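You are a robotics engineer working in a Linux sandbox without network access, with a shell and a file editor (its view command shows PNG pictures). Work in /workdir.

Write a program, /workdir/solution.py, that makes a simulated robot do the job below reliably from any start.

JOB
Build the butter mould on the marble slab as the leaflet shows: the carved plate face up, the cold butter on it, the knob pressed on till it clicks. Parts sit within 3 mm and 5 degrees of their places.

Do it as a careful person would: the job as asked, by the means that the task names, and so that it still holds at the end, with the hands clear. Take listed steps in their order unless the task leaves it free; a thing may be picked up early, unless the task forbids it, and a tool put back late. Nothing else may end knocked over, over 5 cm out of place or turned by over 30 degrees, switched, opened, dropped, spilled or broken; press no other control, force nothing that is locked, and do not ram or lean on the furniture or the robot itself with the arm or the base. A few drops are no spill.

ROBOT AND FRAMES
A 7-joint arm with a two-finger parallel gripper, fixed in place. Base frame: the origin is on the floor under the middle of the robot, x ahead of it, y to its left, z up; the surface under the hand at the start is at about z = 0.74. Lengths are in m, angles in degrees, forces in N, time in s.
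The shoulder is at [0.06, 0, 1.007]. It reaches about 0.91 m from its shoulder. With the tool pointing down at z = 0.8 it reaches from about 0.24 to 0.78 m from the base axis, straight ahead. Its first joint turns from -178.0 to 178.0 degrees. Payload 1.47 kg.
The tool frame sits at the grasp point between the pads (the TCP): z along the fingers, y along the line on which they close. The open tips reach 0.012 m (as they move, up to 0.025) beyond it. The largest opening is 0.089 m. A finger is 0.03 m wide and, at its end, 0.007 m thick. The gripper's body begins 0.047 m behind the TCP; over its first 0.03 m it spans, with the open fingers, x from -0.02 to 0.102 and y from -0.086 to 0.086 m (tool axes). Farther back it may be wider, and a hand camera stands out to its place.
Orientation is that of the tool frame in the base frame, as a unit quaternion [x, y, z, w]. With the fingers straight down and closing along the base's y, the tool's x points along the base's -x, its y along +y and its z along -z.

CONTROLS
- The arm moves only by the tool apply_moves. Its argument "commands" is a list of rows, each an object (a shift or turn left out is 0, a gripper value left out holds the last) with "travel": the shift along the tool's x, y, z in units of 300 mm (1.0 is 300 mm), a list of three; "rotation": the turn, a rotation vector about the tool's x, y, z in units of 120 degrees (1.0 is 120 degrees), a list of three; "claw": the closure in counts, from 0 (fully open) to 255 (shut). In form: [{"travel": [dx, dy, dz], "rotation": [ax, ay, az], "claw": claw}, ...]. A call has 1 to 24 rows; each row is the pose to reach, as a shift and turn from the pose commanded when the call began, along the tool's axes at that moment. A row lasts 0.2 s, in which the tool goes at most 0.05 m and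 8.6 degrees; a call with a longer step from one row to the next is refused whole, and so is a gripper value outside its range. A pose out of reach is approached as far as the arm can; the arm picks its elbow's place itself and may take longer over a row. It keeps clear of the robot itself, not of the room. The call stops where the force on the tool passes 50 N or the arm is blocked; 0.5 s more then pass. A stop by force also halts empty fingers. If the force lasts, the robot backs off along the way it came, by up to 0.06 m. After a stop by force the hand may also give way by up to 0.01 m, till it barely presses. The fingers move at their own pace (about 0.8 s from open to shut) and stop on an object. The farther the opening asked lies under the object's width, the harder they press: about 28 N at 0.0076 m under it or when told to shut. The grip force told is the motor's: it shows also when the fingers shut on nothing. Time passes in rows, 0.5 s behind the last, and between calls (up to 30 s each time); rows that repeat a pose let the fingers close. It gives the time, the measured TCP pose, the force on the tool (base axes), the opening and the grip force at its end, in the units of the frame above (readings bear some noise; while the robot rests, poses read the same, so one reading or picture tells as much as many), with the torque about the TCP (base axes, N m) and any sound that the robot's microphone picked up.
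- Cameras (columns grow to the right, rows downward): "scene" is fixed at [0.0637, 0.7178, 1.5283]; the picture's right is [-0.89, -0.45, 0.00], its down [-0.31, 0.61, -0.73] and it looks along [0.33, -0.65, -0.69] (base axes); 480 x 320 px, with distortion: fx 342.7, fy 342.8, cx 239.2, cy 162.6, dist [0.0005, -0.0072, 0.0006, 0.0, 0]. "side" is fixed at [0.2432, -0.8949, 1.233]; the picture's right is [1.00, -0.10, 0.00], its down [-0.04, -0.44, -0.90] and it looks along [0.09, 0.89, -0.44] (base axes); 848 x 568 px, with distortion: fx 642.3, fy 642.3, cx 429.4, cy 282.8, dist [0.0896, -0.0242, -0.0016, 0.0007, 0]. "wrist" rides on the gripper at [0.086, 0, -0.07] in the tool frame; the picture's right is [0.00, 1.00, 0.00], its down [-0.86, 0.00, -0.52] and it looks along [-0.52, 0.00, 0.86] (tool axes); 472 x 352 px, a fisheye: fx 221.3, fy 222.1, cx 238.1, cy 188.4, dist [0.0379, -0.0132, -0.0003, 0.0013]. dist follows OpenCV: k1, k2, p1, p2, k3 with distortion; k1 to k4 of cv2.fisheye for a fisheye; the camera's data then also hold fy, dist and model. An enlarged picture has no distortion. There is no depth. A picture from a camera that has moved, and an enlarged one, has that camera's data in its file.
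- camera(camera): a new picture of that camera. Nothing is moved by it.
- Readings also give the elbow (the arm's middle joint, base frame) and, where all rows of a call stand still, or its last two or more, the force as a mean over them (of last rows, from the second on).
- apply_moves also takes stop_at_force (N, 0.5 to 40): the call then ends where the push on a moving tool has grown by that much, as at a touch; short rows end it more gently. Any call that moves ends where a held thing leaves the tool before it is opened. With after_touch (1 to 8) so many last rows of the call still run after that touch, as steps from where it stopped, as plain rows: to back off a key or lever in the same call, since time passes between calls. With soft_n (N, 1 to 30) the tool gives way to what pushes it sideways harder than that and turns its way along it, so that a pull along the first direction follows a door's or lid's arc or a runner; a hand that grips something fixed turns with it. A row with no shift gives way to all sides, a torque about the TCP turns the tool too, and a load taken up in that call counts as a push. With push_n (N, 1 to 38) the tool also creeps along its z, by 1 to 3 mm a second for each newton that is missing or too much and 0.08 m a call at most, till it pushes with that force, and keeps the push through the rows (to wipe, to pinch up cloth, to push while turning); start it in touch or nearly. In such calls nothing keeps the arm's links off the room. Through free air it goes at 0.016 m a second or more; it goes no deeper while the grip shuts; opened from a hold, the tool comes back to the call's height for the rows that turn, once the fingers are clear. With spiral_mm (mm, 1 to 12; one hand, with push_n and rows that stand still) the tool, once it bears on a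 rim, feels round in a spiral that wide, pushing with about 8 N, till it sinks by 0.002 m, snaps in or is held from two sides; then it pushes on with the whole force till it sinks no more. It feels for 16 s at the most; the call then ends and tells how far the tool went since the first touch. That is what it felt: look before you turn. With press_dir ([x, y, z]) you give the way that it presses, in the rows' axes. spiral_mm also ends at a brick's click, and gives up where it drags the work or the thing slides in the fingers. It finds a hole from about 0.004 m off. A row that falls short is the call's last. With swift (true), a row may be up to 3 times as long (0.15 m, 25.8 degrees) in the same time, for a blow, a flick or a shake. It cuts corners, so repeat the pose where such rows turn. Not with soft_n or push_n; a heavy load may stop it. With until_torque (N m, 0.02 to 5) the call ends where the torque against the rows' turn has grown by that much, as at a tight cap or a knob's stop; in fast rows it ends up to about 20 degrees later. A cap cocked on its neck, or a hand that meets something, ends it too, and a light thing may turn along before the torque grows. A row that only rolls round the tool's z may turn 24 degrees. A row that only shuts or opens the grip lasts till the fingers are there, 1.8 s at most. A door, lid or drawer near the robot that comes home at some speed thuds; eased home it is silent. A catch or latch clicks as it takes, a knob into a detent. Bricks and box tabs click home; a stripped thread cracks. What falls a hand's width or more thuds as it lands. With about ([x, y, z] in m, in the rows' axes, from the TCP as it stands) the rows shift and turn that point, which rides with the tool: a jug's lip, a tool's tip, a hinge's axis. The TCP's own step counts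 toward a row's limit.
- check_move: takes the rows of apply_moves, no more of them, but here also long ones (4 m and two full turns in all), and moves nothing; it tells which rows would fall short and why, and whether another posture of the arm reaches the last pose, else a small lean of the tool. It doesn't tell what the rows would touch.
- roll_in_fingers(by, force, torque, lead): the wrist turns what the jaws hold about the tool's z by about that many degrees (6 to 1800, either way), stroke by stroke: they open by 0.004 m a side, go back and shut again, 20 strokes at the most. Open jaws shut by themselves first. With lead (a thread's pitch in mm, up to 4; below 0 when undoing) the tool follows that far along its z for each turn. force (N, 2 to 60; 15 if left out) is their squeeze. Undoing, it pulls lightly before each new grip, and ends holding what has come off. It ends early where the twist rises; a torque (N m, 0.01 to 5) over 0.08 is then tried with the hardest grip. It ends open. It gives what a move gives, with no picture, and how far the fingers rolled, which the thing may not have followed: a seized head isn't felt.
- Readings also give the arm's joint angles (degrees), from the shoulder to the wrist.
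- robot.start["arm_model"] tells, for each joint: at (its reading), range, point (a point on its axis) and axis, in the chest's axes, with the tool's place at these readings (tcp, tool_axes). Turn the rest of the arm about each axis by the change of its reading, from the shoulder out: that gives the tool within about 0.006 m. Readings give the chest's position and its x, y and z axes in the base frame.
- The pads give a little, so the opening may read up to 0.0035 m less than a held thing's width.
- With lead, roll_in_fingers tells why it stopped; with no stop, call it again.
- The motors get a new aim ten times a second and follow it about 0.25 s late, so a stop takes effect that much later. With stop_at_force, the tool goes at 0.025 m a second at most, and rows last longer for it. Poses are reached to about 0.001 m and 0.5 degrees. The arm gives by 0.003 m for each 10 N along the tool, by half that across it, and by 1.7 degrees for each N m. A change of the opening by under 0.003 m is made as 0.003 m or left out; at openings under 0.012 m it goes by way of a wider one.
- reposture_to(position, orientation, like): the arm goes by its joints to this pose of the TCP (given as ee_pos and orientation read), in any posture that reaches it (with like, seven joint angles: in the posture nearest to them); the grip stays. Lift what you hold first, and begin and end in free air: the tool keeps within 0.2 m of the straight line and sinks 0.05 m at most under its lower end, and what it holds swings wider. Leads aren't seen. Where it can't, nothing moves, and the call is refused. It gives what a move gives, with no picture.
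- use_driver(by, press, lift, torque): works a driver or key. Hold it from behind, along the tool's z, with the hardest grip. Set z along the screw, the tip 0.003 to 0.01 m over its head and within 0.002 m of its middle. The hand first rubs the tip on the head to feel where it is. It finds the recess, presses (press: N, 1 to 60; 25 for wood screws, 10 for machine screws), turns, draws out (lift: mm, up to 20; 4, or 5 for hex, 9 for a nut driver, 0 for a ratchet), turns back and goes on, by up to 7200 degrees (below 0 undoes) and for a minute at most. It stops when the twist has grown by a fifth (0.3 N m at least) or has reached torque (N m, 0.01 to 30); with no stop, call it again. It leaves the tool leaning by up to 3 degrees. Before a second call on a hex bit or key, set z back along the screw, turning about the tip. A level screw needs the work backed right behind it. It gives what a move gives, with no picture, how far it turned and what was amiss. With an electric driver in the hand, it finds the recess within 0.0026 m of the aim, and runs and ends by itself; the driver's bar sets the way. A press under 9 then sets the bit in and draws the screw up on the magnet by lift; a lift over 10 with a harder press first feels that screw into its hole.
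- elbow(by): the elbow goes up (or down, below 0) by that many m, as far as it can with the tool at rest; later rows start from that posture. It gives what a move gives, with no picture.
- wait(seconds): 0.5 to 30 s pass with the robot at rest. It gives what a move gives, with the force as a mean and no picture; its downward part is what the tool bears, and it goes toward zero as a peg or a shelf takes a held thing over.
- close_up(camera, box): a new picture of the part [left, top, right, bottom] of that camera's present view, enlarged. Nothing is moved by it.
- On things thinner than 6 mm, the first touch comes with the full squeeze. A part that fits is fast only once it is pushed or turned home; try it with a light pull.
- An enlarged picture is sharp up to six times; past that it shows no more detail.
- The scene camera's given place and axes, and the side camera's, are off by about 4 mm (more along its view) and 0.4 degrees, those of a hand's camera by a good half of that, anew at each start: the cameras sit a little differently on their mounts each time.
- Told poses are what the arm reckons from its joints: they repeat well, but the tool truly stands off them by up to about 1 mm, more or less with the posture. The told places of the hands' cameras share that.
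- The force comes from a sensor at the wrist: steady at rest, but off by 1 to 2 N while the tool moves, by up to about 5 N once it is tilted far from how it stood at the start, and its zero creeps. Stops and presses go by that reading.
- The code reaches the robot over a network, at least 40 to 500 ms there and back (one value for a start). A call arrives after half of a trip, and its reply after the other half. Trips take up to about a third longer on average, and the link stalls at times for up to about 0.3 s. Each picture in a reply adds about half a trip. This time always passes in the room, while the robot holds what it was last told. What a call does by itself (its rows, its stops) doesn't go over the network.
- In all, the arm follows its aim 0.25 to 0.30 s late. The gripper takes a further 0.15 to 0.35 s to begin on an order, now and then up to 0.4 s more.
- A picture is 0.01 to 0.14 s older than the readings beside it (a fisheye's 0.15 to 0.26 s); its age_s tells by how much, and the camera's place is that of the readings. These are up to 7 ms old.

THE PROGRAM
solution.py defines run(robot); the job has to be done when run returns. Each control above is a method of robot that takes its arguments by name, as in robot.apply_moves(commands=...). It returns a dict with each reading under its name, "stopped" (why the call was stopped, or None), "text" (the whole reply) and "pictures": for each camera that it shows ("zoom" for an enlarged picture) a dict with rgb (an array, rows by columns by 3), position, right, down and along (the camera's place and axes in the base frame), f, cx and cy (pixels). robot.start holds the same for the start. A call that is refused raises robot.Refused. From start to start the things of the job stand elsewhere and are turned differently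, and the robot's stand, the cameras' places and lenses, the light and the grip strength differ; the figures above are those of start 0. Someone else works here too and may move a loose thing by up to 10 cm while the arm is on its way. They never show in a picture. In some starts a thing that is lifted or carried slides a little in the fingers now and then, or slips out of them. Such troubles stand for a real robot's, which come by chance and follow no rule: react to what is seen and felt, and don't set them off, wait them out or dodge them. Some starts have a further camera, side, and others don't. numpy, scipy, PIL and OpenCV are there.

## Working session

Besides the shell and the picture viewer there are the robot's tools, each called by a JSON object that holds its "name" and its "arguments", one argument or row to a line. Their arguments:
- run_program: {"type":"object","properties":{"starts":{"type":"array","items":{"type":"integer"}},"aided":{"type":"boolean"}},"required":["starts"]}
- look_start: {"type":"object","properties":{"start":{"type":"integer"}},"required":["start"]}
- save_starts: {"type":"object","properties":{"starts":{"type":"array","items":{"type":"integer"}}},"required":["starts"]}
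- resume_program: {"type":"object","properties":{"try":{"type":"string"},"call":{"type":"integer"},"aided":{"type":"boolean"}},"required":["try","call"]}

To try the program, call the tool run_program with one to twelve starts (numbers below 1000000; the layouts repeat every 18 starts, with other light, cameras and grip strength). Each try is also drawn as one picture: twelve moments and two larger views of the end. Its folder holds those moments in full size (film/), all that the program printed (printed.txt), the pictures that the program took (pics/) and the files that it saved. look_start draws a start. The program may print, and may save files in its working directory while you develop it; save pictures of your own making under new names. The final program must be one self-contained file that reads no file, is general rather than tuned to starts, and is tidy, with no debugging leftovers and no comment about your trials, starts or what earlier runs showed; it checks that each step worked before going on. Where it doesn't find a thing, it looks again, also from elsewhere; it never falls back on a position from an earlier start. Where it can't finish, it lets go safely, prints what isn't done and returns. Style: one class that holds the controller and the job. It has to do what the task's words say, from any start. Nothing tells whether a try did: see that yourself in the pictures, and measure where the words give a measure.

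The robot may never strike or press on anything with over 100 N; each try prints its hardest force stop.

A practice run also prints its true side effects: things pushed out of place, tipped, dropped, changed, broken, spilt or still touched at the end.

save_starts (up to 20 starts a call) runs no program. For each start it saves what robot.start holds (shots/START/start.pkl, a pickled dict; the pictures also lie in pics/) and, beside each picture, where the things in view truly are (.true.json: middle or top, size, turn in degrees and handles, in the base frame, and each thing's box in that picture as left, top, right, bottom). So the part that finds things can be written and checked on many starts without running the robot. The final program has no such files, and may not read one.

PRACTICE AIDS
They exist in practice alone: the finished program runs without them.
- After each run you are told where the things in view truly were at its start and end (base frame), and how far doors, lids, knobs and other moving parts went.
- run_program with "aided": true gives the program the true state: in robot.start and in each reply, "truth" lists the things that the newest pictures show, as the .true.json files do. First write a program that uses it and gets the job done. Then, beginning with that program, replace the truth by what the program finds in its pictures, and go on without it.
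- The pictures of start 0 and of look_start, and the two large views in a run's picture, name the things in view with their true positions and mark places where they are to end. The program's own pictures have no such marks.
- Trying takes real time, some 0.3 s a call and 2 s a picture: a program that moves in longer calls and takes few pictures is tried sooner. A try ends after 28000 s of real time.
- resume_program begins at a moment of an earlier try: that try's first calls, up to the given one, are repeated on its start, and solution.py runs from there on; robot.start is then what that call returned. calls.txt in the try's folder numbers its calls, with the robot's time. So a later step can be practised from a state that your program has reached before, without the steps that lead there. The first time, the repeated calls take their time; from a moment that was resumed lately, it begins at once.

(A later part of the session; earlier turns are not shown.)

```bash
cd /workdir; wc -l src/*; cat src/a_head.py src/b_geom.py
```

```text
   104 src/a_head.py
   249 src/b_geom.py
   358 src/c_vision.py
   299 src/d_arm.py
   221 src/e_plan.py
   212 src/f_find.py
   328 src/g_job.py
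    66 src/z_dev.py
  1837 total
"""Builds the butter mould on the marble slab in the order of the leaflet.

All things are found in the pictures of the hand camera by fitting edge models to them.
A pose is a 4 x 4 matrix. A thing's frame has its origin in the middle of its underside,
z up, x along its length and y across it, the way in which the fingers close on it.
"""
import contextlib
import itertools
from types import SimpleNamespace

import cv2
import numpy as np
from scipy.spatial.transform import Rotation

MM = 0.001
DEG = np.pi / 180
TABLE_Z = 0.74
SURVEY_Z = 1.15
WALL_DISTANCE = 0.78  # beyond this, what is not counter may be wall
FARTHEST = 0.95  # things are sought up to this far from the shoulder's axis

# Length, width and height of each thing's body, in mm.
SIZE = {"slab": (260, 160, 24), "side": (182, 18, 66), "end": (60, 14, 66),
        "staple": (88, 14, 25), "plate": (102, 50, 12), "butter": (99, 47, 42),
        "block": (102, 50, 24), "knob": (34, 34, 34), "rest": (100, 48, 22),
        "tile": (130, 80, 6), "leaflet": (420, 193, 265)}
LOOSE = {"side": 2, "butter": 1, "block": 1, "end": 2, "plate": 1, "rest": 1, "tile": 1,
         "staple": 2, "knob": 1}
ORDER = ("plate", "butter", "side", "side", "end", "end", "staple", "staple", "block", "knob")
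# Colour of each top face against the counter's: log red/green, log green/blue, log green.
COLOUR = {"slab": (0.19, -0.15, 0.4), "side": (0.35, 0.13, 0.2), "end": (0.39, 0.17, 0.13),
          "staple": (0.43, 0.45, -0.05), "plate": (0.55, 0.2, -0.65), "butter": (0.22, 0.22, 0.5),
          "block": (0.4, 0.2, 0.08), "knob": (0.53, 0.25, -0.5), "rest": (0.58, 0.27, -0.5),
          "tile": (-0.17, -0.39, -0.15), "leaflet": (0.19, -0.12, 0.45)}
GLARE = (0.17, 0.0, 0.65)

# The mould's measures, in mm.
PIN_X, PIN_Y, PIN_HEIGHT = 78.0, 35.0, 18.0
HOLE_X, HOLE_RADIUS = 78.2, 3.7
GROOVE_X, GROOVE_WIDTH, GROOVE_DEPTH = 59.2, 15.4, 5.1
STAPLE_LEG = 16.0
STUD_HEIGHT = 9.0
LEAFLET_RUN = 150.0

# For each part, in mm: the height of the fingertips over its underside, how far off its middle it
# may be taken, the heights over its seat at which it enters and below which it may be let go, and
# how far beside its place it may be left.
TIPS = {"plate": 2, "butter": 20, "side": 47, "end": 47, "staple": 12, "block": 13.5, "knob": 5}
OFF_MIDDLE = {"plate": 28, "butter": 16, "side": 30, "end": 7, "staple": 20, "block": 24, "knob": 0}
ENTRY = {"plate": 0, "butter": 0, "side": 18, "end": 66, "staple": 16, "block": 12, "knob": 9}
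RELEASE = {"plate": 1.5, "butter": 1.5, "side": 10.5, "end": 10.5, "staple": 7, "block": 2, "knob": 2.5}
LEEWAY = {"plate": 0.8, "butter": 1.6, "side": 2.0, "end": 2.2, "staple": 2.2, "block": 2.4, "knob": 2.0}
# The parts that a part fits into.
MATES = {"end": ("side",), "staple": ("side",), "block": ("side", "end"), "knob": ("block",)}
# The own axes about which half a turn leaves a part's shape the same.
SYMMETRY = {"side": (1,), "end": (0, 1, 2), "butter": (0, 1, 2), "plate": (0, 1, 2), "block": (2,), "staple": (2,)}
# The turns (degrees) that lay an upright part on each of its faces.
FACES = ((0, 0, 0), (0, 90, 0), (0, -90, 0), (90, 0, 0), (-90, 0, 0), (180, 0, 0))

FULL_OPENING = 0.0889
WIDEST = 0.07  # of what the fingers are put round
MOST_SLANT = 62 * DEG  # of the fingers against the plumb line
# How far under a part's width the fingers are asked to close, in mm.
LIGHT_GRIP, TURNING_GRIP, FIRM_GRIP, BUTTER_GRIP = 3.5, 6.0, 9.0, 4.2
TALLEST = 0.07  # of the things that stand loose on the counter
PART_ROOM, HAND_ROOM = 0.027, 0.014  # kept free under a carried part and under the hand
CELL, CELLS = 0.004, 640  # the map of heights, centred on the base

STEPS = 12  # samples to each side of an edge
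MOUNT_SPREAD = (3 * MM,) * 3 + (0.3 * DEG,) * 3
MIN_RATING, SURE_RATING = 0.3, 0.6
SEARCH_REACH, SEARCH_HEIGHT = 0.16, 0.15  # of the room in which a lost part is sought at a time

# Headings of the hand for views from all sides, and for views from between those.
ALL_ROUND, BETWEEN = (135, 45, -45, -135), (165, 90, 0, -90)
UP, ALONG = np.array([0.0, 0.0, 1.0]), np.array([1.0, 0.0, 0.0])


class ButterMould:
    """The controller and the job."""

    def __init__(self, robot):
        self.robot = robot
        self.models = {kind: self.build_model(kind) for kind in SIZE}
        self.hand_skins = {}
        self.random = np.random.default_rng(0)
        self.trials = np.vstack([np.zeros(6), self.random.uniform(-1, 1, (1500, 6))])
        self.counter_colour = np.array([105, 122, 98], np.float32)
        self.mount_fix = np.eye(4)
        self.reply = self.tool = self.opening = None
        self.held = None  # a part with its pose in the tool frame
        self.clicked = False  # whether the knob was heard to take
        self.read(robot.start)
        self.aim = self.tool
        self.chest = np.array(robot.start["chest position"])
        self.shoulder = self.chest + robot.start["arm_model"]["point"][0]
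        self.lens = robot.start["pictures"]["wrist"]
        self.mount = np.linalg.inv(self.tool) @ self.make_view(self.lens).told
        self.counter = None  # its outline
        self.mould = None  # the slab with the built parts
        self.built = []  # parts with their seats in the slab's frame
        self.things = []  # everything else on the counter
        self.missing = []  # things that are not where they were last known to be

    # ------------------------------------------------------------------ poses

    @staticmethod
    def pose(shift=(0, 0, 0), turn=(0, 0, 0)):
        """A pose from a shift (m) and a rotation vector (rad)."""
        pose = np.eye(4)
        pose[:3, :3] = cv2.Rodrigues(np.array(turn, float))[0]
        pose[:3, 3] = shift
        return pose

    @staticmethod
    def between(start, end):
        """The shift and rotation vector from one pose to another, in the axes of the first."""
        step = np.linalg.inv(start) @ end
        return np.r_[step[:3, 3], Rotation.from_matrix(step[:3, :3]).as_rotvec()]

    @staticmethod
    def apply(pose, points):
        return np.asarray(points) @ pose[:3, :3].T + pose[:3, 3]

    @staticmethod
    def unit(vectors):
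        return vectors / (np.linalg.norm(vectors, axis=-1, keepdims=True) + 1e-12)

    @staticmethod
    def yaw(pose):
        return np.arctan2(-pose[0, 1], pose[1, 1])

    @staticmethod
    def lean(pose):
        return np.arccos(np.clip(pose[2, 2], -1, 1))

    @staticmethod
    def wrapped(angle):
        return (angle + np.pi) % (2 * np.pi) - np.pi

    @staticmethod
    def raised(pose, height):
        pose = pose.copy()
        pose[2, 3] += height
        return pose

    @staticmethod
    def thing(kind, pose):
        return SimpleNamespace(kind=kind, pose=pose)

    def hand_pose(self, position, yaw, tilt=0.0):
        """Fingers down, the camera's side towards yaw, the tips swung that way by tilt."""
        return (self.pose(position, (0, 0, yaw)) @ self.pose(turn=(np.pi, 0, 0))
                @ self.pose(turn=(0, tilt, 0)))

    # ------------------------------------------------------------------ models
    # An edge sample is a row: the point on the axis of the edge's rounding, the tangent, the
    # normals of its two faces, the rounding's radius, and its weights as outline and as crease.

    def edge(self, start, end, first, second, radius=0.0, crease=1.0, spacing=4.0):
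        start, end, first, second = (np.array(v, float) for v in (start, end, first, second))
        length = np.linalg.norm(end - start)
        count = max(2, int(round(length / spacing)))
        margin = min(radius + 0.5, 0.25 * length)
        tangent = (end - start) / length
        along = margin + (np.arange(count) + 0.5) / count * (length - 2 * margin)
        inset = radius * (first + second) / (1 + first @ second)
        return [[*(start + s * tangent - inset), *tangent, *first, *second, radius, 1.0, crease]
                for s in along]

    def prism(self, outline, bottom, top, radius, crease=1.0, spacing=4.0):
        """The edges of an upright prism with an anticlockwise outline."""
        rows = []
        for before, start, end in zip(np.roll(outline, 1, 0), outline, np.roll(outline, -1, 0)):
            incoming, outgoing = self.unit(start - before), self.unit(end - start)
            outward = (outgoing[1], -outgoing[0], 0)
            rows += self.edge((*start, top), (*end, top), outward, (0, 0, 1), radius, crease, spacing)
            rows += self.edge((*start, bottom), (*end, bottom), outward, (0, 0, -1), radius,
                              crease, 2 * spacing)
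            if incoming[0] * outgoing[1] - incoming[1] * outgoing[0] > 0:
                rows += self.edge((*start, bottom), (*start, top), (incoming[1], -incoming[0], 0),
                                  outward, radius, 0.5 * crease, 1.5 * spacing)
        return rows

    def ring(self, centre, ring_radius, first, second, radius=0.0, crease=1.0, count=12):
        """A level circular edge; its faces' normals are given as slopes in degrees."""
        rows = []
        for angle in (np.arange(count) + 0.5) * 2 * np.pi / count:
            out = np.array([np.cos(angle), np.sin(angle), 0])
            normals = [out * np.cos(s * DEG) + (0, 0, np.sin(s * DEG)) for s in (first, second)]
            rows.append([*(centre + ring_radius * out), -out[1], out[0], 0, *normals[0],
                         *normals[1], radius, 1.0, crease])
        return rows

    def shaft(self, x, y, bottom, top, radius, count=5):
        """The outline of an upright cylinder."""
        return [[x, y, z, 0, 0, 1, a, 0, 0, 0, b, 0, radius, 1.0, 0.0]
                for a, b in itertools.product((-1, 1), repeat=2)
                for z in bottom + (np.arange(count) + 0.5) / count * (top - bottom)]

    def pin(self, x, y, bottom, height, radius):
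        shoulder = bottom + height - 2.0
        return (self.shaft(x, y, bottom, shoulder, radius, int(height / 2))
                + self.ring((x, y, bottom), radius, -90, 0)
                + self.ring((x, y, shoulder), radius, 0, 37, crease=0.0)
                + self.ring((x, y, bottom + height), radius - 1.5, 37, 90, crease=0.0))

    def build_model(self, kind, squash=0.0):
        """Edge samples, and boxes (lowest and highest corner): those that fill the thing, its bulk
        that holds it, and the core over which the pads can close."""
        length, width, height = size = np.subtract(SIZE[kind], squash)
        x, y = length / 2, width / 2
        outline = np.array([(-x, -y), (x, -y), (x, y), (-x, y)])
        boxes = [((-x, -y, 0), (x, y, height))]
        bulk = list(boxes)
        if kind == "side":
            near, far = GROOVE_X - GROOVE_WIDTH / 2, GROOVE_X + GROOVE_WIDTH / 2
            floor = GROOVE_DEPTH - y
            notches = [point for a, b in ((-far, -near), (near, far))
                       for point in ((a, -y), (a, floor), (b, floor), (b, -y))]
            rows = self.prism(np.vstack([outline[:1], notches, outline[1:]]), 0, height, 0.0)
            for hole in (-HOLE_X, HOLE_X):
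                rows += self.ring((hole, 0, height), HOLE_RADIUS, 90, 90)
            boxes = [((-x, floor, 0), (x, y, height))]
            boxes += [((a, -y, 0), (b, y, height)) for a, b in ((-x, -far), (-near, near), (far, x))]
        elif kind == "slab":
            rows = self.prism(outline, 0, height, 2.5, 0.2, 10.0)
            for a, b in itertools.product((-PIN_X, PIN_X), (-PIN_Y, PIN_Y)):
                rows += self.pin(a, b, height, PIN_HEIGHT, 3.0)
                bulk.append(((a - 3, b - 3, 0), (a + 3, b + 3, height + PIN_HEIGHT)))
        elif kind == "staple":
            rows = self.prism(outline, STAPLE_LEG, height, 1.0, 0.3, 2.5)
            boxes, bulk = [((-x, -y, STAPLE_LEG), (x, y, height))], [((-x, -y, STAPLE_LEG), (x, y, height))]
            for leg in (-PIN_Y, PIN_Y):
                rows += self.shaft(leg, 0, 2, STAPLE_LEG, 3.0)
                boxes.append(((leg - 2, -2, 0), (leg + 2, 2, STAPLE_LEG)))
                bulk.append(((leg - 3, -3, 0), (leg + 3, 3, STAPLE_LEG)))
        elif kind == "knob":
            rows = (self.ring((0, 0, 28), 11, 0, 90, 6.0, 0.0, 36)
                    + self.ring((0, 0, 23), 12, -90, 0, 5.0, 0.0, 36)
                    + self.shaft(0, 0, 23, 28, 17.0, 3) + self.shaft(0, 0, 0, 11, 11.0)
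                    + self.ring((0, 0, 0), 11, -90, 0, count=16))
            boxes = [((-7, -7, 0), (7, 7, 33)), ((-14, -8, 19), (14, 8, 32)),
                     ((-8, -14, 19), (8, 14, 32))]
        elif kind == "leaflet":
            corners = np.array([(-x, -y, 5), (x, -y, 5), (x, LEAFLET_RUN - y, height),
                                (-x, LEAFLET_RUN - y, height)])
            face = self.unit(np.array([0, 5 - height, LEAFLET_RUN]))
            rows = [row for a, b in zip(corners, np.roll(corners, -1, 0))
                    for row in self.edge(a, b, face, face, spacing=12.0)]
            boxes = [((-x, LEAFLET_RUN * k / 16 - y, 0), (x, y, height * k / 16)) for k in range(1, 16)]
            bulk = [((-x - 5, LEAFLET_RUN * (k - 1.5) / 16 - y, 0), (x + 5, y, 5 + height * k / 16))
                    for k in range(1, 17)]
        else:
            radius, crease = {"butter": (3.0, 0.3), "rest": (2.0, 0.3)}.get(kind, (0.4, 1.0))
            rows = self.prism(outline, 0, height, radius, crease, 3.0)
            if kind == "block":
                rows += self.pin(0, 0, height, STUD_HEIGHT, 3.5)
                bulk.append(((-3.5, -3.5, 0), (3.5, 3.5, height + STUD_HEIGHT)))
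        rows = np.array(rows, float)
        core = ((-6, -6, 19), (6, 6, 31)) if kind == "knob" else bulk[0]
        return SimpleNamespace(
            points=rows[:, :3] * MM, tangents=rows[:, 3:6], first=rows[:, 6:9], second=rows[:, 9:12],
            radii=rows[:, 12] * MM, outline=rows[:, 13], crease=rows[:, 14],
            boxes=np.array(boxes, float) * MM, bulk=np.array(bulk, float) * MM,
            core=np.array(core, float) * MM, size=size * MM)

    def build_mould(self):
        """One model of the slab with the parts on it, in the slab's frame."""
        members = [(self.models["slab"], np.eye(4))]
        members += [(self.models[part.kind], part.seat) for part in self.built]
        mould = SimpleNamespace(size=self.models["slab"].size)
        mould.points = np.vstack([self.apply(seat, model.points) for model, seat in members])
        for name in ("tangents", "first", "second"):
            setattr(mould, name, np.vstack([getattr(model, name) @ seat[:3, :3].T for model, seat in members]))
        for name in ("radii", "outline", "crease"):
            setattr(mould, name, np.concatenate([getattr(model, name) for model, _ in members]))
        for name in ("boxes", "bulk"):
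            setattr(mould, name, np.vstack([np.sort(self.apply(seat, getattr(model, name)), axis=1)
                                            for model, seat in members]))
        self.models["mould"] = mould

    @staticmethod
    def tip_depth(opening):
        """How far the fingertips reach beyond the TCP; the fingers swing on 55 mm links."""
        return np.sqrt(0.055 ** 2 - (opening / 2 - 0.009) ** 2) - 0.0298

    def hand_boxes(self, opening):
        """Boxes in the tool frame that hold the fingers and the gripper's body."""
        tip, half = self.tip_depth(opening) / MM, opening / 2 / MM
        finger = [((-15.5, half, tip - 14), (15.5, half + 8, tip)),
                  ((-16, half, tip - 30), (16, half + 11, tip - 14)),
                  ((-16, half, tip - 42), (16, half + 18, tip - 30)),
                  ((-17, half, tip - 56), (17, half + 33, tip - 42)),
                  ((-20, min(half, 10), -100), (20, max(half + 42, 62), tip - 56))]
        mirrored = [((a[0], -b[1], a[2]), (b[0], -a[1], b[2])) for a, b in finger]
        return np.array(finger + mirrored + [((-38, -55, -150), (38, 55, -47))]) * MM

    @staticmethod
    def skin(boxes, spacing):
        """Points on the faces of boxes."""
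        points = []
        for low, high in boxes:
            axes = [np.linspace(a, b, 2 + int((b - a) / spacing)) for a, b in zip(low, high)]
            grid = np.stack(np.meshgrid(*axes), axis=-1).reshape(-1, 3)
            points.append(grid[(np.isclose(grid, low) | np.isclose(grid, high)).any(1)])
        return np.vstack(points)

    def corners(self, thing):
        """The corners of the boxes of a thing's bulk, in the base frame."""
        return self.apply(thing.pose, [list(itertools.product(*box.T)) for box in self.models[thing.kind].bulk])

    def middle(self, thing):
        return self.apply(thing.pose, self.models[thing.kind].size * UP / 2)

    def turned(self, thing, turn):
        """The pose of a thing after a turn about its own axes through its middle."""
        middle = self.models[thing.kind].size * UP / 2
        return thing.pose @ self.pose(middle, turn) @ self.pose(-middle)

    def laid(self, kind, face, place, yaw):
        """The pose of a part that lies on the counter on one of its faces."""
        part = self.thing(kind, self.pose(turn=yaw * UP) @ self.pose(turn=np.multiply(face, DEG)))
        part.pose[:3, 3] = *(place - self.middle(part))[:2], TABLE_Z - self.corners(part)[..., 2].min()
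        return part.pose

    def hand_points(self, opening):
        """Points in the tool frame on the fingers, and points on the rest of the hand."""
        key = round(opening / MM)
        if key not in self.hand_skins:
            boxes = self.hand_boxes(key * MM)
            body = np.array([((-20, -50, -77), (104, 50, -47)), ((-42, -62, -150), (108, 62, -77)),
                             ((-60, -60, -320), (60, 60, -150))]) * MM
            self.hand_skins[key] = (self.skin(boxes[[0, 1, 2, 3, 5, 6, 7, 8]], 6 * MM),
                                    np.vstack([self.skin([*boxes[[4, 9]], body[0]], 13 * MM),
                                               self.skin(body[1:], 23 * MM)]))
        return self.hand_skins[key]

    def gap(self, points, things):
        """The least distance from points in the base frame to things; below 0 inside one."""
        least = 0.1
        for thing in things:
            boxes = self.models[thing.kind].bulk
            local = self.apply(np.linalg.inv(thing.pose), points)
            local = local[((local > boxes[:, 0].min(0) - least) & (local < boxes[:, 1].max(0) + least)).all(1)]
            if len(local):
                beyond = np.maximum(boxes[:, 0] - local[:, None], local[:, None] - boxes[:, 1])
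                distance = np.linalg.norm(np.maximum(beyond, 0), axis=-1) + np.minimum(beyond.max(-1), 0)
                least = min(least, distance.min())
                if least <= 0:
                    break
        return least
```

```bash
cd /workdir; cat src/c_vision.py
```

```text
    # ------------------------------------------------------------------ pictures

    def make_view(self, picture):
        """A picture with its camera, the hand as it stood, and colours against the counter's."""
        rgb = picture["rgb"].astype(np.float32)
        sample = rgb[::3, ::3].reshape(-1, 3)
        green = sample[(sample[:, 1] > 1.05 * sample[:, 0]) & (sample[:, 1] > 1.06 * sample[:, 2])
                       & (sample[:, 1] > 40)]
        if len(green) > 0.15 * len(sample) and "dist" in picture:
            self.counter_colour = np.median(green, axis=0)
        told = np.eye(4)
        axes = np.array([picture[name] for name in ("right", "down", "along")]).T
        told[:3, :3] = Rotation.from_matrix(axes).as_matrix()
        told[:3, 3] = picture["position"]
        red, green, blue = cv2.split(np.log((rgb + 4) / (self.counter_colour + 4)).astype(np.float32))
        colours = cv2.merge([red - green, green - blue, green])
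        red, green, blue = cv2.split(np.log(rgb / self.counter_colour + 0.5).astype(np.float32))
        features = cv2.merge([2.5 * (red - green), 1.5 * (green - blue), (red + green + blue) / 3])
        return SimpleNamespace(picture=picture, told=told, tool=self.tool, opening=self.opening,
                               colours=colours, features=features)

    def camera_pose(self, view):
        return view.told @ self.mount_fix

    @staticmethod
    def pixels(lens, points):
        """Pixels of points that are given in the camera's frame."""
        off_axis = np.hypot(points[..., 0], points[..., 1]) + 1e-12
        angle = np.arctan2(off_axis, points[..., 2])
        if lens.get("model") == "fisheye":
            radius = angle * np.polyval([*lens["dist"][::-1], 1], angle ** 2)
        else:
            radius = np.tan(np.minimum(angle, 1.5))
        scale = radius / off_axis
        return np.stack([lens["cx"] + lens["f"] * scale * points[..., 0],
                         lens["cy"] + lens.get("fy", lens["f"]) * scale * points[..., 1]], axis=-1)

    def project(self, view, points):
        """Pixels of points in the base frame, and which of them lie in the picture."""
        local = self.apply(np.linalg.inv(self.camera_pose(view)), points)
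        pixels = self.pixels(view.picture, local)
        rows, columns = view.features.shape[:2]
        inside = ((self.unit(local)[..., 2] > 0.5) & (pixels > 2).all(-1)
                  & (pixels < (columns - 3, rows - 3)).all(-1))
        return pixels.astype(np.float32), inside

    def hidden(self, points, eye, pose, boxes, grow):
        """Which points lie behind the boxes of a thing, seen from the eye."""
        inverse = np.linalg.inv(pose)
        eye = self.apply(inverse, eye)
        rays = (self.apply(inverse, points) - eye)[:, None] + 1e-12
        low, high = (boxes[:, 0] - grow - eye) / rays, (boxes[:, 1] + grow - eye) / rays
        enter, leave = np.minimum(low, high).max(-1), np.maximum(low, high).min(-1)
        return ((enter < leave) & (leave > 0) & (enter < 0.995)).any(-1)

    def in_sight(self, view, points, others):
        """Which points neither the hand nor the other things cover."""
        eye = self.camera_pose(view)[:3, 3]
        seen = ~self.hidden(points, eye, view.tool, self.hand_boxes(view.opening), 1.5 * MM)
        for other in others:
            seen &= ~self.hidden(points, eye, other.pose, self.models[other.kind].boxes, 0.0)
        return seen

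    # ------------------------------------------------------------------ fitting

    def edge_profiles(self, kind, pose, view, others, reach):
        """The edge strength across each visible edge sample, within reach (m) of it.

        Also gives how a shift and turn of the thing, and of the camera on its mount,
        move each sample across its edge, and the size of a pixel there.
        """
        model, camera = self.models[kind], self.camera_pose(view)
        to_eye = self.unit(self.apply(np.linalg.inv(pose), camera[:3, 3]) - model.points)
        facing = np.stack([(model.first * to_eye).sum(1), (model.second * to_eye).sum(1)])
        both = facing.min(0) > 0
        middle = self.unit(model.first + model.second)
        grazing = self.unit(np.cross(model.tangents, to_eye))
        grazing *= np.sign((grazing * middle).sum(1))[:, None]
        local = model.points + model.radii[:, None] * np.where(both[:, None], middle, grazing)
        weights = np.where(both, model.crease, model.outline) * (facing.max(0) > 0)
        weights *= np.abs((model.tangents * to_eye).sum(1)) < 0.985
        points = self.apply(pose, local)
        keep = np.flatnonzero((weights > 0) & self.project(view, points)[1])
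        keep = keep[self.in_sight(view, points[keep], others)
                    & ~self.hidden(points[keep], camera[:3, 3], pose, model.boxes, -1.0 * MM)]
        if len(keep) == 0:
            return None
        local, relative = local[keep], np.linalg.inv(camera) @ pose
        seen = self.apply(relative, local)
        pixels = self.pixels(view.picture, seen)
        slope = np.stack([self.pixels(view.picture, seen + 1e-5 * axis) - pixels
                          for axis in np.eye(3)], axis=-1) / 1e-5
        along = self.unit(np.einsum("nij,nj->ni", slope, model.tangents[keep] @ relative[:3, :3].T))
        across = along[:, ::-1] * (1, -1)
        normal = np.einsum("ni,nij->nj", across, slope)
        pixel = 1 / np.linalg.norm(normal, axis=1)
        normal = self.unit(normal)
        own = normal @ relative[:3, :3]
        jacobian = np.hstack([own, np.cross(local, own), -normal, -np.cross(seen, normal)])

        offsets = np.arange(-STEPS - 1, STEPS + 2) * reach / STEPS
        blur = max(0.6, 0.8 * reach / STEPS / np.median(pixel))
        image = cv2.GaussianBlur(view.features, (0, 0), blur)
        line = pixels[:, None] + across[:, None] * (offsets / pixel[:, None])[..., None]
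        profile = sum(cv2.remap(image, (line + tap * along[:, None]).astype(np.float32), None,
                                cv2.INTER_CUBIC, borderMode=cv2.BORDER_REPLICATE)
                      for tap in (-1.5, 0, 1.5)) / 3
        gradient = np.linalg.norm(profile[:, 2:] - profile[:, :-2], axis=-1)
        contrast = gradient * (pixel * np.hypot(blur, 0.8) * 1.25 * STEPS / reach)[:, None]
        return contrast, jacobian, weights[keep], pixel

    def gather(self, kind, pose, views, others, reach):
        found = [self.edge_profiles(kind, pose, view, others, reach) for view in views]
        found = [f for f in found if f is not None]
        return [np.concatenate(column) for column in zip(*found)] if found else None

    @staticmethod
    def nearest_edges(contrast, reach, width):
        """The offset (m) and strength of the best edge of each profile, nearer ones preferred."""
        left, centre, right = contrast[:, :-2], contrast[:, 1:-1], contrast[:, 2:]
        steps = np.arange(-STEPS + 1, STEPS)
        strength = np.where((centre >= left) & (centre > right), centre / (centre + 0.15), 0)
        best = (strength * np.exp(-0.5 * (steps * reach / STEPS / width[:, None]) ** 2)).argmax(1)
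        rows = np.arange(len(best))
        left, centre, right = left[rows, best], centre[rows, best], right[rows, best]
        fraction = np.clip(0.5 * (right - left) / (2 * centre - left - right + 1e-9), -0.5, 0.5)
        return (steps[best] + fraction) * reach / STEPS, strength[rows, best]

    def fit(self, kind, guess, views, spread, others=(), reach=5 * MM, fit_mount=False):
        """The pose near a guess that best explains the edges in the views.

        spread tells how far the guess may be off, along and about its axes (mm and degrees).
        The result's support is the share of the visible edges that the pictures show, and its
        merit their number, less those that are not shown.
        """
        spread = np.array(spread) * np.repeat([MM, DEG], 3)
        lever = self.models[kind].size[[2, 0, 0]] / 2
        limit = np.minimum(2 * spread, np.r_[[reach] * 3, 0.8 * reach / lever])
        pose, result = guess, SimpleNamespace(kind=kind, pose=guess, support=0.0, merit=0.0, samples=0)
        found = self.gather(kind, pose, views, others, 1.5 * reach)
        if found is None:
            return result
        contrast, jacobian, weights, pixel = found
        some = np.arange(0, len(weights), 1 + len(weights) // 500)
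        merit = weights[some, None] * contrast[some] / (contrast[some] + 0.15)
        step = np.zeros(6)
        for scale in (1.0, 0.4, 0.15):
            trials = step + self.trials * limit * scale
            columns = np.rint(trials @ jacobian[some, :6].T * STEPS / (1.5 * reach)).astype(int)
            score = merit[np.arange(len(some)), np.clip(columns + STEPS, 0, 2 * STEPS)].mean(1)
            step = trials[(score - 0.004 * ((trials / spread) ** 2).sum(1)).argmax()]
        pose = pose @ self.pose(step[:3], step[3:])

        grain = max(np.median(pixel), 0.15 * MM)
        for window in (max(0.3 * reach, 2 * grain), max(0.15 * reach, 1.5 * grain),
                       1.5 * grain, 1.5 * grain):
            found = self.gather(kind, pose, views, others, 3 * window)
            if found is None:
                return result
            contrast, jacobian, weights, pixel = found
            width = window * np.maximum(pixel, 0.15 * MM) / grain
            offsets, strength = self.nearest_edges(contrast, 3 * window, width)
            free = 12 if fit_mount else 6
            prior = np.r_[spread, MOUNT_SPREAD][:free] ** -2.0
            away = np.r_[self.between(guess, pose), self.between(np.eye(4), self.mount_fix)][:free]
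            jacobian, step = jacobian[:, :free], np.zeros(free)
            for _ in range(4):
                misses = (offsets - jacobian @ step) / (0.6 * width)
                trust = weights * strength ** 2 / (1 + misses ** 2) ** 2 / (2 * pixel + 0.3 * MM) ** 2
                step = np.linalg.solve(jacobian.T * trust @ jacobian + np.diag(prior),
                                       jacobian.T @ (trust * offsets) - prior * away)
            pose = pose @ self.pose(step[:3], step[3:6])
            if fit_mount:
                self.mount_fix = self.mount_fix @ self.pose(step[6:9], step[9:])
        misses = (offsets - jacobian @ step) / (0.6 * pixel + 0.35 * MM)
        shown = np.clip((strength - 0.2) / 0.3, 0, 1) * np.exp(-0.5 * misses ** 2)
        result.pose, result.samples = pose, len(weights)
        result.support = float(weights @ shown / (weights.sum() + 5))
        result.merit = float(weights @ (shown - 0.4))
        return result

    def best_fit(self, kind, guesses, views, spread, others=(), reach=5 * MM):
        """The best of the fits near several guesses, refined; the first guess is the likeliest."""
        fits = [self.fit(kind, guess, views, spread, others, reach) for guess in guesses]
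        best = max(fits, key=lambda fit: fit.support + 0.03 * (fit is fits[0]))
        return self.fit(kind, best.pose, views, spread, others, 2 * MM)

    # ------------------------------------------------------------------ finding things

    @staticmethod
    def likeness(colours, kind):
        """How well colours suit a thing's top face, from 0 to 1. Brass may also glare."""
        def near(colour, tolerance):
            return np.exp(-0.5 * (((colours - colour) / tolerance) ** 2).sum(-1))
        if kind == "staple":
            return np.maximum(near(COLOUR[kind], (0.12, 0.25, 0.5)), near(GLARE, (0.08, 0.25, 0.2)))
        return near(COLOUR[kind], (0.11, 0.14, 0.33))

    def evidence(self, views, grid, judge):
        """The mean over the views of a judgement of the colour at each point of a grid."""
        total, seen = np.zeros(grid.shape[:2]), np.zeros(grid.shape[:2])
        coarse = grid[::4, ::4]
        for view in views:
            pixels, inside = self.project(view, grid)
            free = self.in_sight(view, coarse.reshape(-1, 3), ()).reshape(coarse.shape[:2])
            inside &= np.kron(free, np.ones((4, 4), bool))[:grid.shape[0], :grid.shape[1]]
            total += inside * judge(cv2.remap(view.colours, pixels, None, cv2.INTER_LINEAR))
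            seen += inside
        return (total / (seen + 0.2)).astype(np.float32)

    @staticmethod
    def grid(low, high, cell, height):
        xs, ys = np.arange(low[0], high[0], cell), np.arange(low[1], high[1], cell)
        return np.stack([*np.meshgrid(xs, ys), np.full((len(ys), len(xs)), TABLE_Z + height)], -1)

    def find_counter(self, views):
        """The outline of the counter's green top, as far as the views show it."""
        grid = self.grid((-1.1, -1.1), (1.1, 1.1), 0.01, 0.0)
        green = self.evidence(views, grid, lambda c: (np.abs(c) < (0.09, 0.14, 0.7)).all(-1)) > 0.45
        _, labels, stats, _ = cv2.connectedComponentsWithStats(
            cv2.morphologyEx(green.astype(np.uint8), cv2.MORPH_OPEN, np.ones((3, 3), np.uint8)))
        if len(stats) < 2:
            raise RuntimeError("the counter is not in view")
        points = grid[labels == 1 + stats[1:, cv2.CC_STAT_AREA].argmax()][:, :2]
        return cv2.convexHull(points.astype(np.float32))[:, 0]

    def on_counter(self, points, margin=0.0):
        sides = self.unit(np.roll(self.counter, -1, 0) - self.counter)
        inward = sides[:, ::-1] * (-1, 1)
        return (points[..., :2] @ inward.T - (self.counter * inward).sum(1)).min(-1) > margin

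    def candidates(self, kind, views, low, high, count, known):
        """Poses between two corners on the counter where the views show a fitting top face."""
        length, width, height = self.models[kind].size
        cell = 4 * MM if length > 0.2 else 2 * MM
        if kind == "leaflet":
            width, height = 0.03, 0.02
        grid = self.grid(low, high, cell, height)
        evidence = self.evidence(views, grid, lambda colours: self.likeness(colours, kind))
        free = self.on_counter(grid)
        for other in known:
            if other.kind != "tile":
                local = np.abs(self.apply(np.linalg.inv(other.pose), grid))
                free &= (local[..., :2] > self.models[other.kind].size[:2] / 2).any(-1)
        evidence *= free & (np.linalg.norm(grid[..., :2] - self.shoulder[:2], axis=-1) < FARTHEST)

        border = 4 * cell
        half = int((np.hypot(length, width) / 2 + 2 * border) / cell)
        across, up = np.meshgrid(*[np.arange(-half, half + 1) * cell] * 2)
        yaws = np.arange(0, 360 if kind == "leaflet" else 180, 4 if length > 0.15 else 6) * DEG
        scores = []
        for yaw in yaws[:1] if kind == "knob" else yaws:
            x, y = across * np.cos(yaw) + up * np.sin(yaw), up * np.cos(yaw) - across * np.sin(yaw)
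            outside = np.maximum(np.abs(x) - length / 2, np.abs(y) - width / 2)
            if kind == "knob":
                outside = np.hypot(x, y) - length / 2
            face, rim = outside < 0, (outside > 0) & (outside < border)
            if kind == "leaflet":
                rim &= y < width / 2
            ends = rim & (np.abs(x) > length / 2) & (np.abs(y) < width / 2)
            kernel = face / face.sum() - 0.6 * rim / rim.sum() - 0.3 * ends / max(ends.sum(), 1)
            scores.append(cv2.filter2D(evidence, -1, kernel.astype(np.float32),
                                       borderType=cv2.BORDER_CONSTANT))
        best, best_yaw = np.max(scores, axis=0), yaws[np.argmax(scores, axis=0)]
        poses = []
        while len(poses) < count and best.max() > 0.08:
            row, column = np.unravel_index(best.argmax(), best.shape)
            pose = self.pose((*grid[row, column, :2], TABLE_Z), (0, 0, best_yaw[row, column]))
            local = self.apply(np.linalg.inv(pose), grid)
            best[(np.abs(local[..., 0]) < length / 2 + cell) & (np.abs(local[..., 1]) < width / 2 + 3 * cell)] = 0
            if kind == "leaflet":
                pose = pose @ self.pose((0, (self.models[kind].size[1] - width) / 2, 0))
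            poses.append(pose)
        return poses

    def face_colours(self, thing, views, others):
        """The colours at spots on a thing's top face: views by spots by channels."""
        size = self.models[thing.kind].size
        spots = np.array([(x, y, 1) for x in np.linspace(-0.33, 0.33, 15)
                          for y in np.linspace(-0.22, 0.22, 7)]) * size
        if thing.kind == "leaflet":
            spots = np.array([(x, -0.5 + z * LEAFLET_RUN * MM / size[1], z + 0.02) for x in np.linspace(-0.48, 0.48, 15)
                              for z in np.linspace(0.02, 0.1, 7)]) * size
        spots, colours = self.apply(thing.pose, spots), []
        for view in views:
            pixels, inside = self.project(view, spots)
            inside &= self.in_sight(view, spots, others)
            if inside.mean() > 0.5:
                seen = cv2.remap(view.colours, pixels[None], None, cv2.INTER_LINEAR)[0]
                colours.append(np.where(inside[:, None], seen, np.nan))
        return np.array(colours).reshape(-1, len(spots), 3)

    @staticmethod
    def carved(colours):
        return np.nanmean(np.abs(np.diff(colours[..., 2].reshape(-1, 15, 7), axis=1))) > 0.08

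    def rate(self, thing, views, others):
        """How surely a fitted thing is there, by its edges, its colour and the plate's carving."""
        colours = self.face_colours(thing, views, others)
        if len(colours) == 0:
            return 0.0
        suits = np.percentile(np.nanmean(self.likeness(colours, thing.kind), axis=1), 70)
        rating = thing.support * min(1.0, suits / 0.45)
        if thing.kind in ("plate", "rest"):
            rating *= 1.0 if self.carved(colours) == (thing.kind == "plate") else 0.4
        return rating

    def spread(self, thing):
        """How far a loose thing's pose may be off: less where it lies flat on the counter."""
        upward = np.abs(thing.pose[2, :3])
        flat = upward.max() > np.cos(1.5 * DEG) and abs(self.corners(thing)[..., 2].min() - TABLE_Z) < 4 * MM
        if flat and thing.kind not in ("butter", "staple"):
            spread = np.r_[10 - 8.5 * upward ** 2, 0.3 + 7.7 * upward ** 2]
        else:
            spread = np.r_[10 - 6 * upward ** 2, 6 + 2 * upward ** 2]
        return np.r_[spread[:5], 0.1 if thing.kind == "knob" else spread[5]]

    def fit_upright(self, kind, guess, views, others=(), reach=5 * MM):
        """Fits and rates a thing that stands on the counter, or partly on another thing."""
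        spread = self.spread(self.thing(kind, guess))
        guesses = [guess, guess @ self.pose(turn=np.pi * UP)] if kind == "side" else [guess]
        thing = max((self.fit(kind, g, views, spread, others, reach) for g in guesses), key=lambda fit: fit.support)
        thing.rating = self.rate(thing, views, others)
        return thing

    def overlap(self, thing, other):
        """Whether two things would take up the same room."""
        for a, b in ((thing, other), (other, thing)):
            points = np.array(list(itertools.product((-0.35, -0.17, 0, 0.17, 0.35), (-0.2, 0, 0.2), (0.5, 0.8))))
            if a.kind != "leaflet":
                local = self.apply(np.linalg.inv(b.pose) @ a.pose, points * self.models[a.kind].size)
                boxes = self.models[b.kind].boxes
                if ((local[:, None] > boxes[:, 0]) & (local[:, None] < boxes[:, 1])).all(-1).any():
                    return True
        return False

    def detect(self, wanted, views, low, high, known=()):
        """The best-rated things of the wanted kinds and numbers between two corners."""
        def choose(least):
            chosen = []
            for thing in sorted(fits, key=lambda f: -f.rating):
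                if (thing.rating > least
                        and sum(c.kind == thing.kind for c in chosen) < wanted[thing.kind]
                        and not any(self.overlap(thing, other) for other in [*chosen, *known])):
                    chosen.append(thing)
            return chosen

        fits = []
        for kind, count in wanted.items():
            sure = [*known, *choose(SURE_RATING if kind != "staple" else MIN_RATING)]
            reach = 12 * MM if kind == "leaflet" else 5 * MM
            for guess in self.candidates(kind, views, low, high, count + 2, sure):
                apart = [other for other in sure if other.kind != "tile"]
                thing = self.fit_upright(kind, guess, views, apart, reach)
                fits.append(self.fit_upright(kind, thing.pose, views, apart, 0.6 * reach))
        self.all_fits = fits  #DBG
        return choose(MIN_RATING)
```

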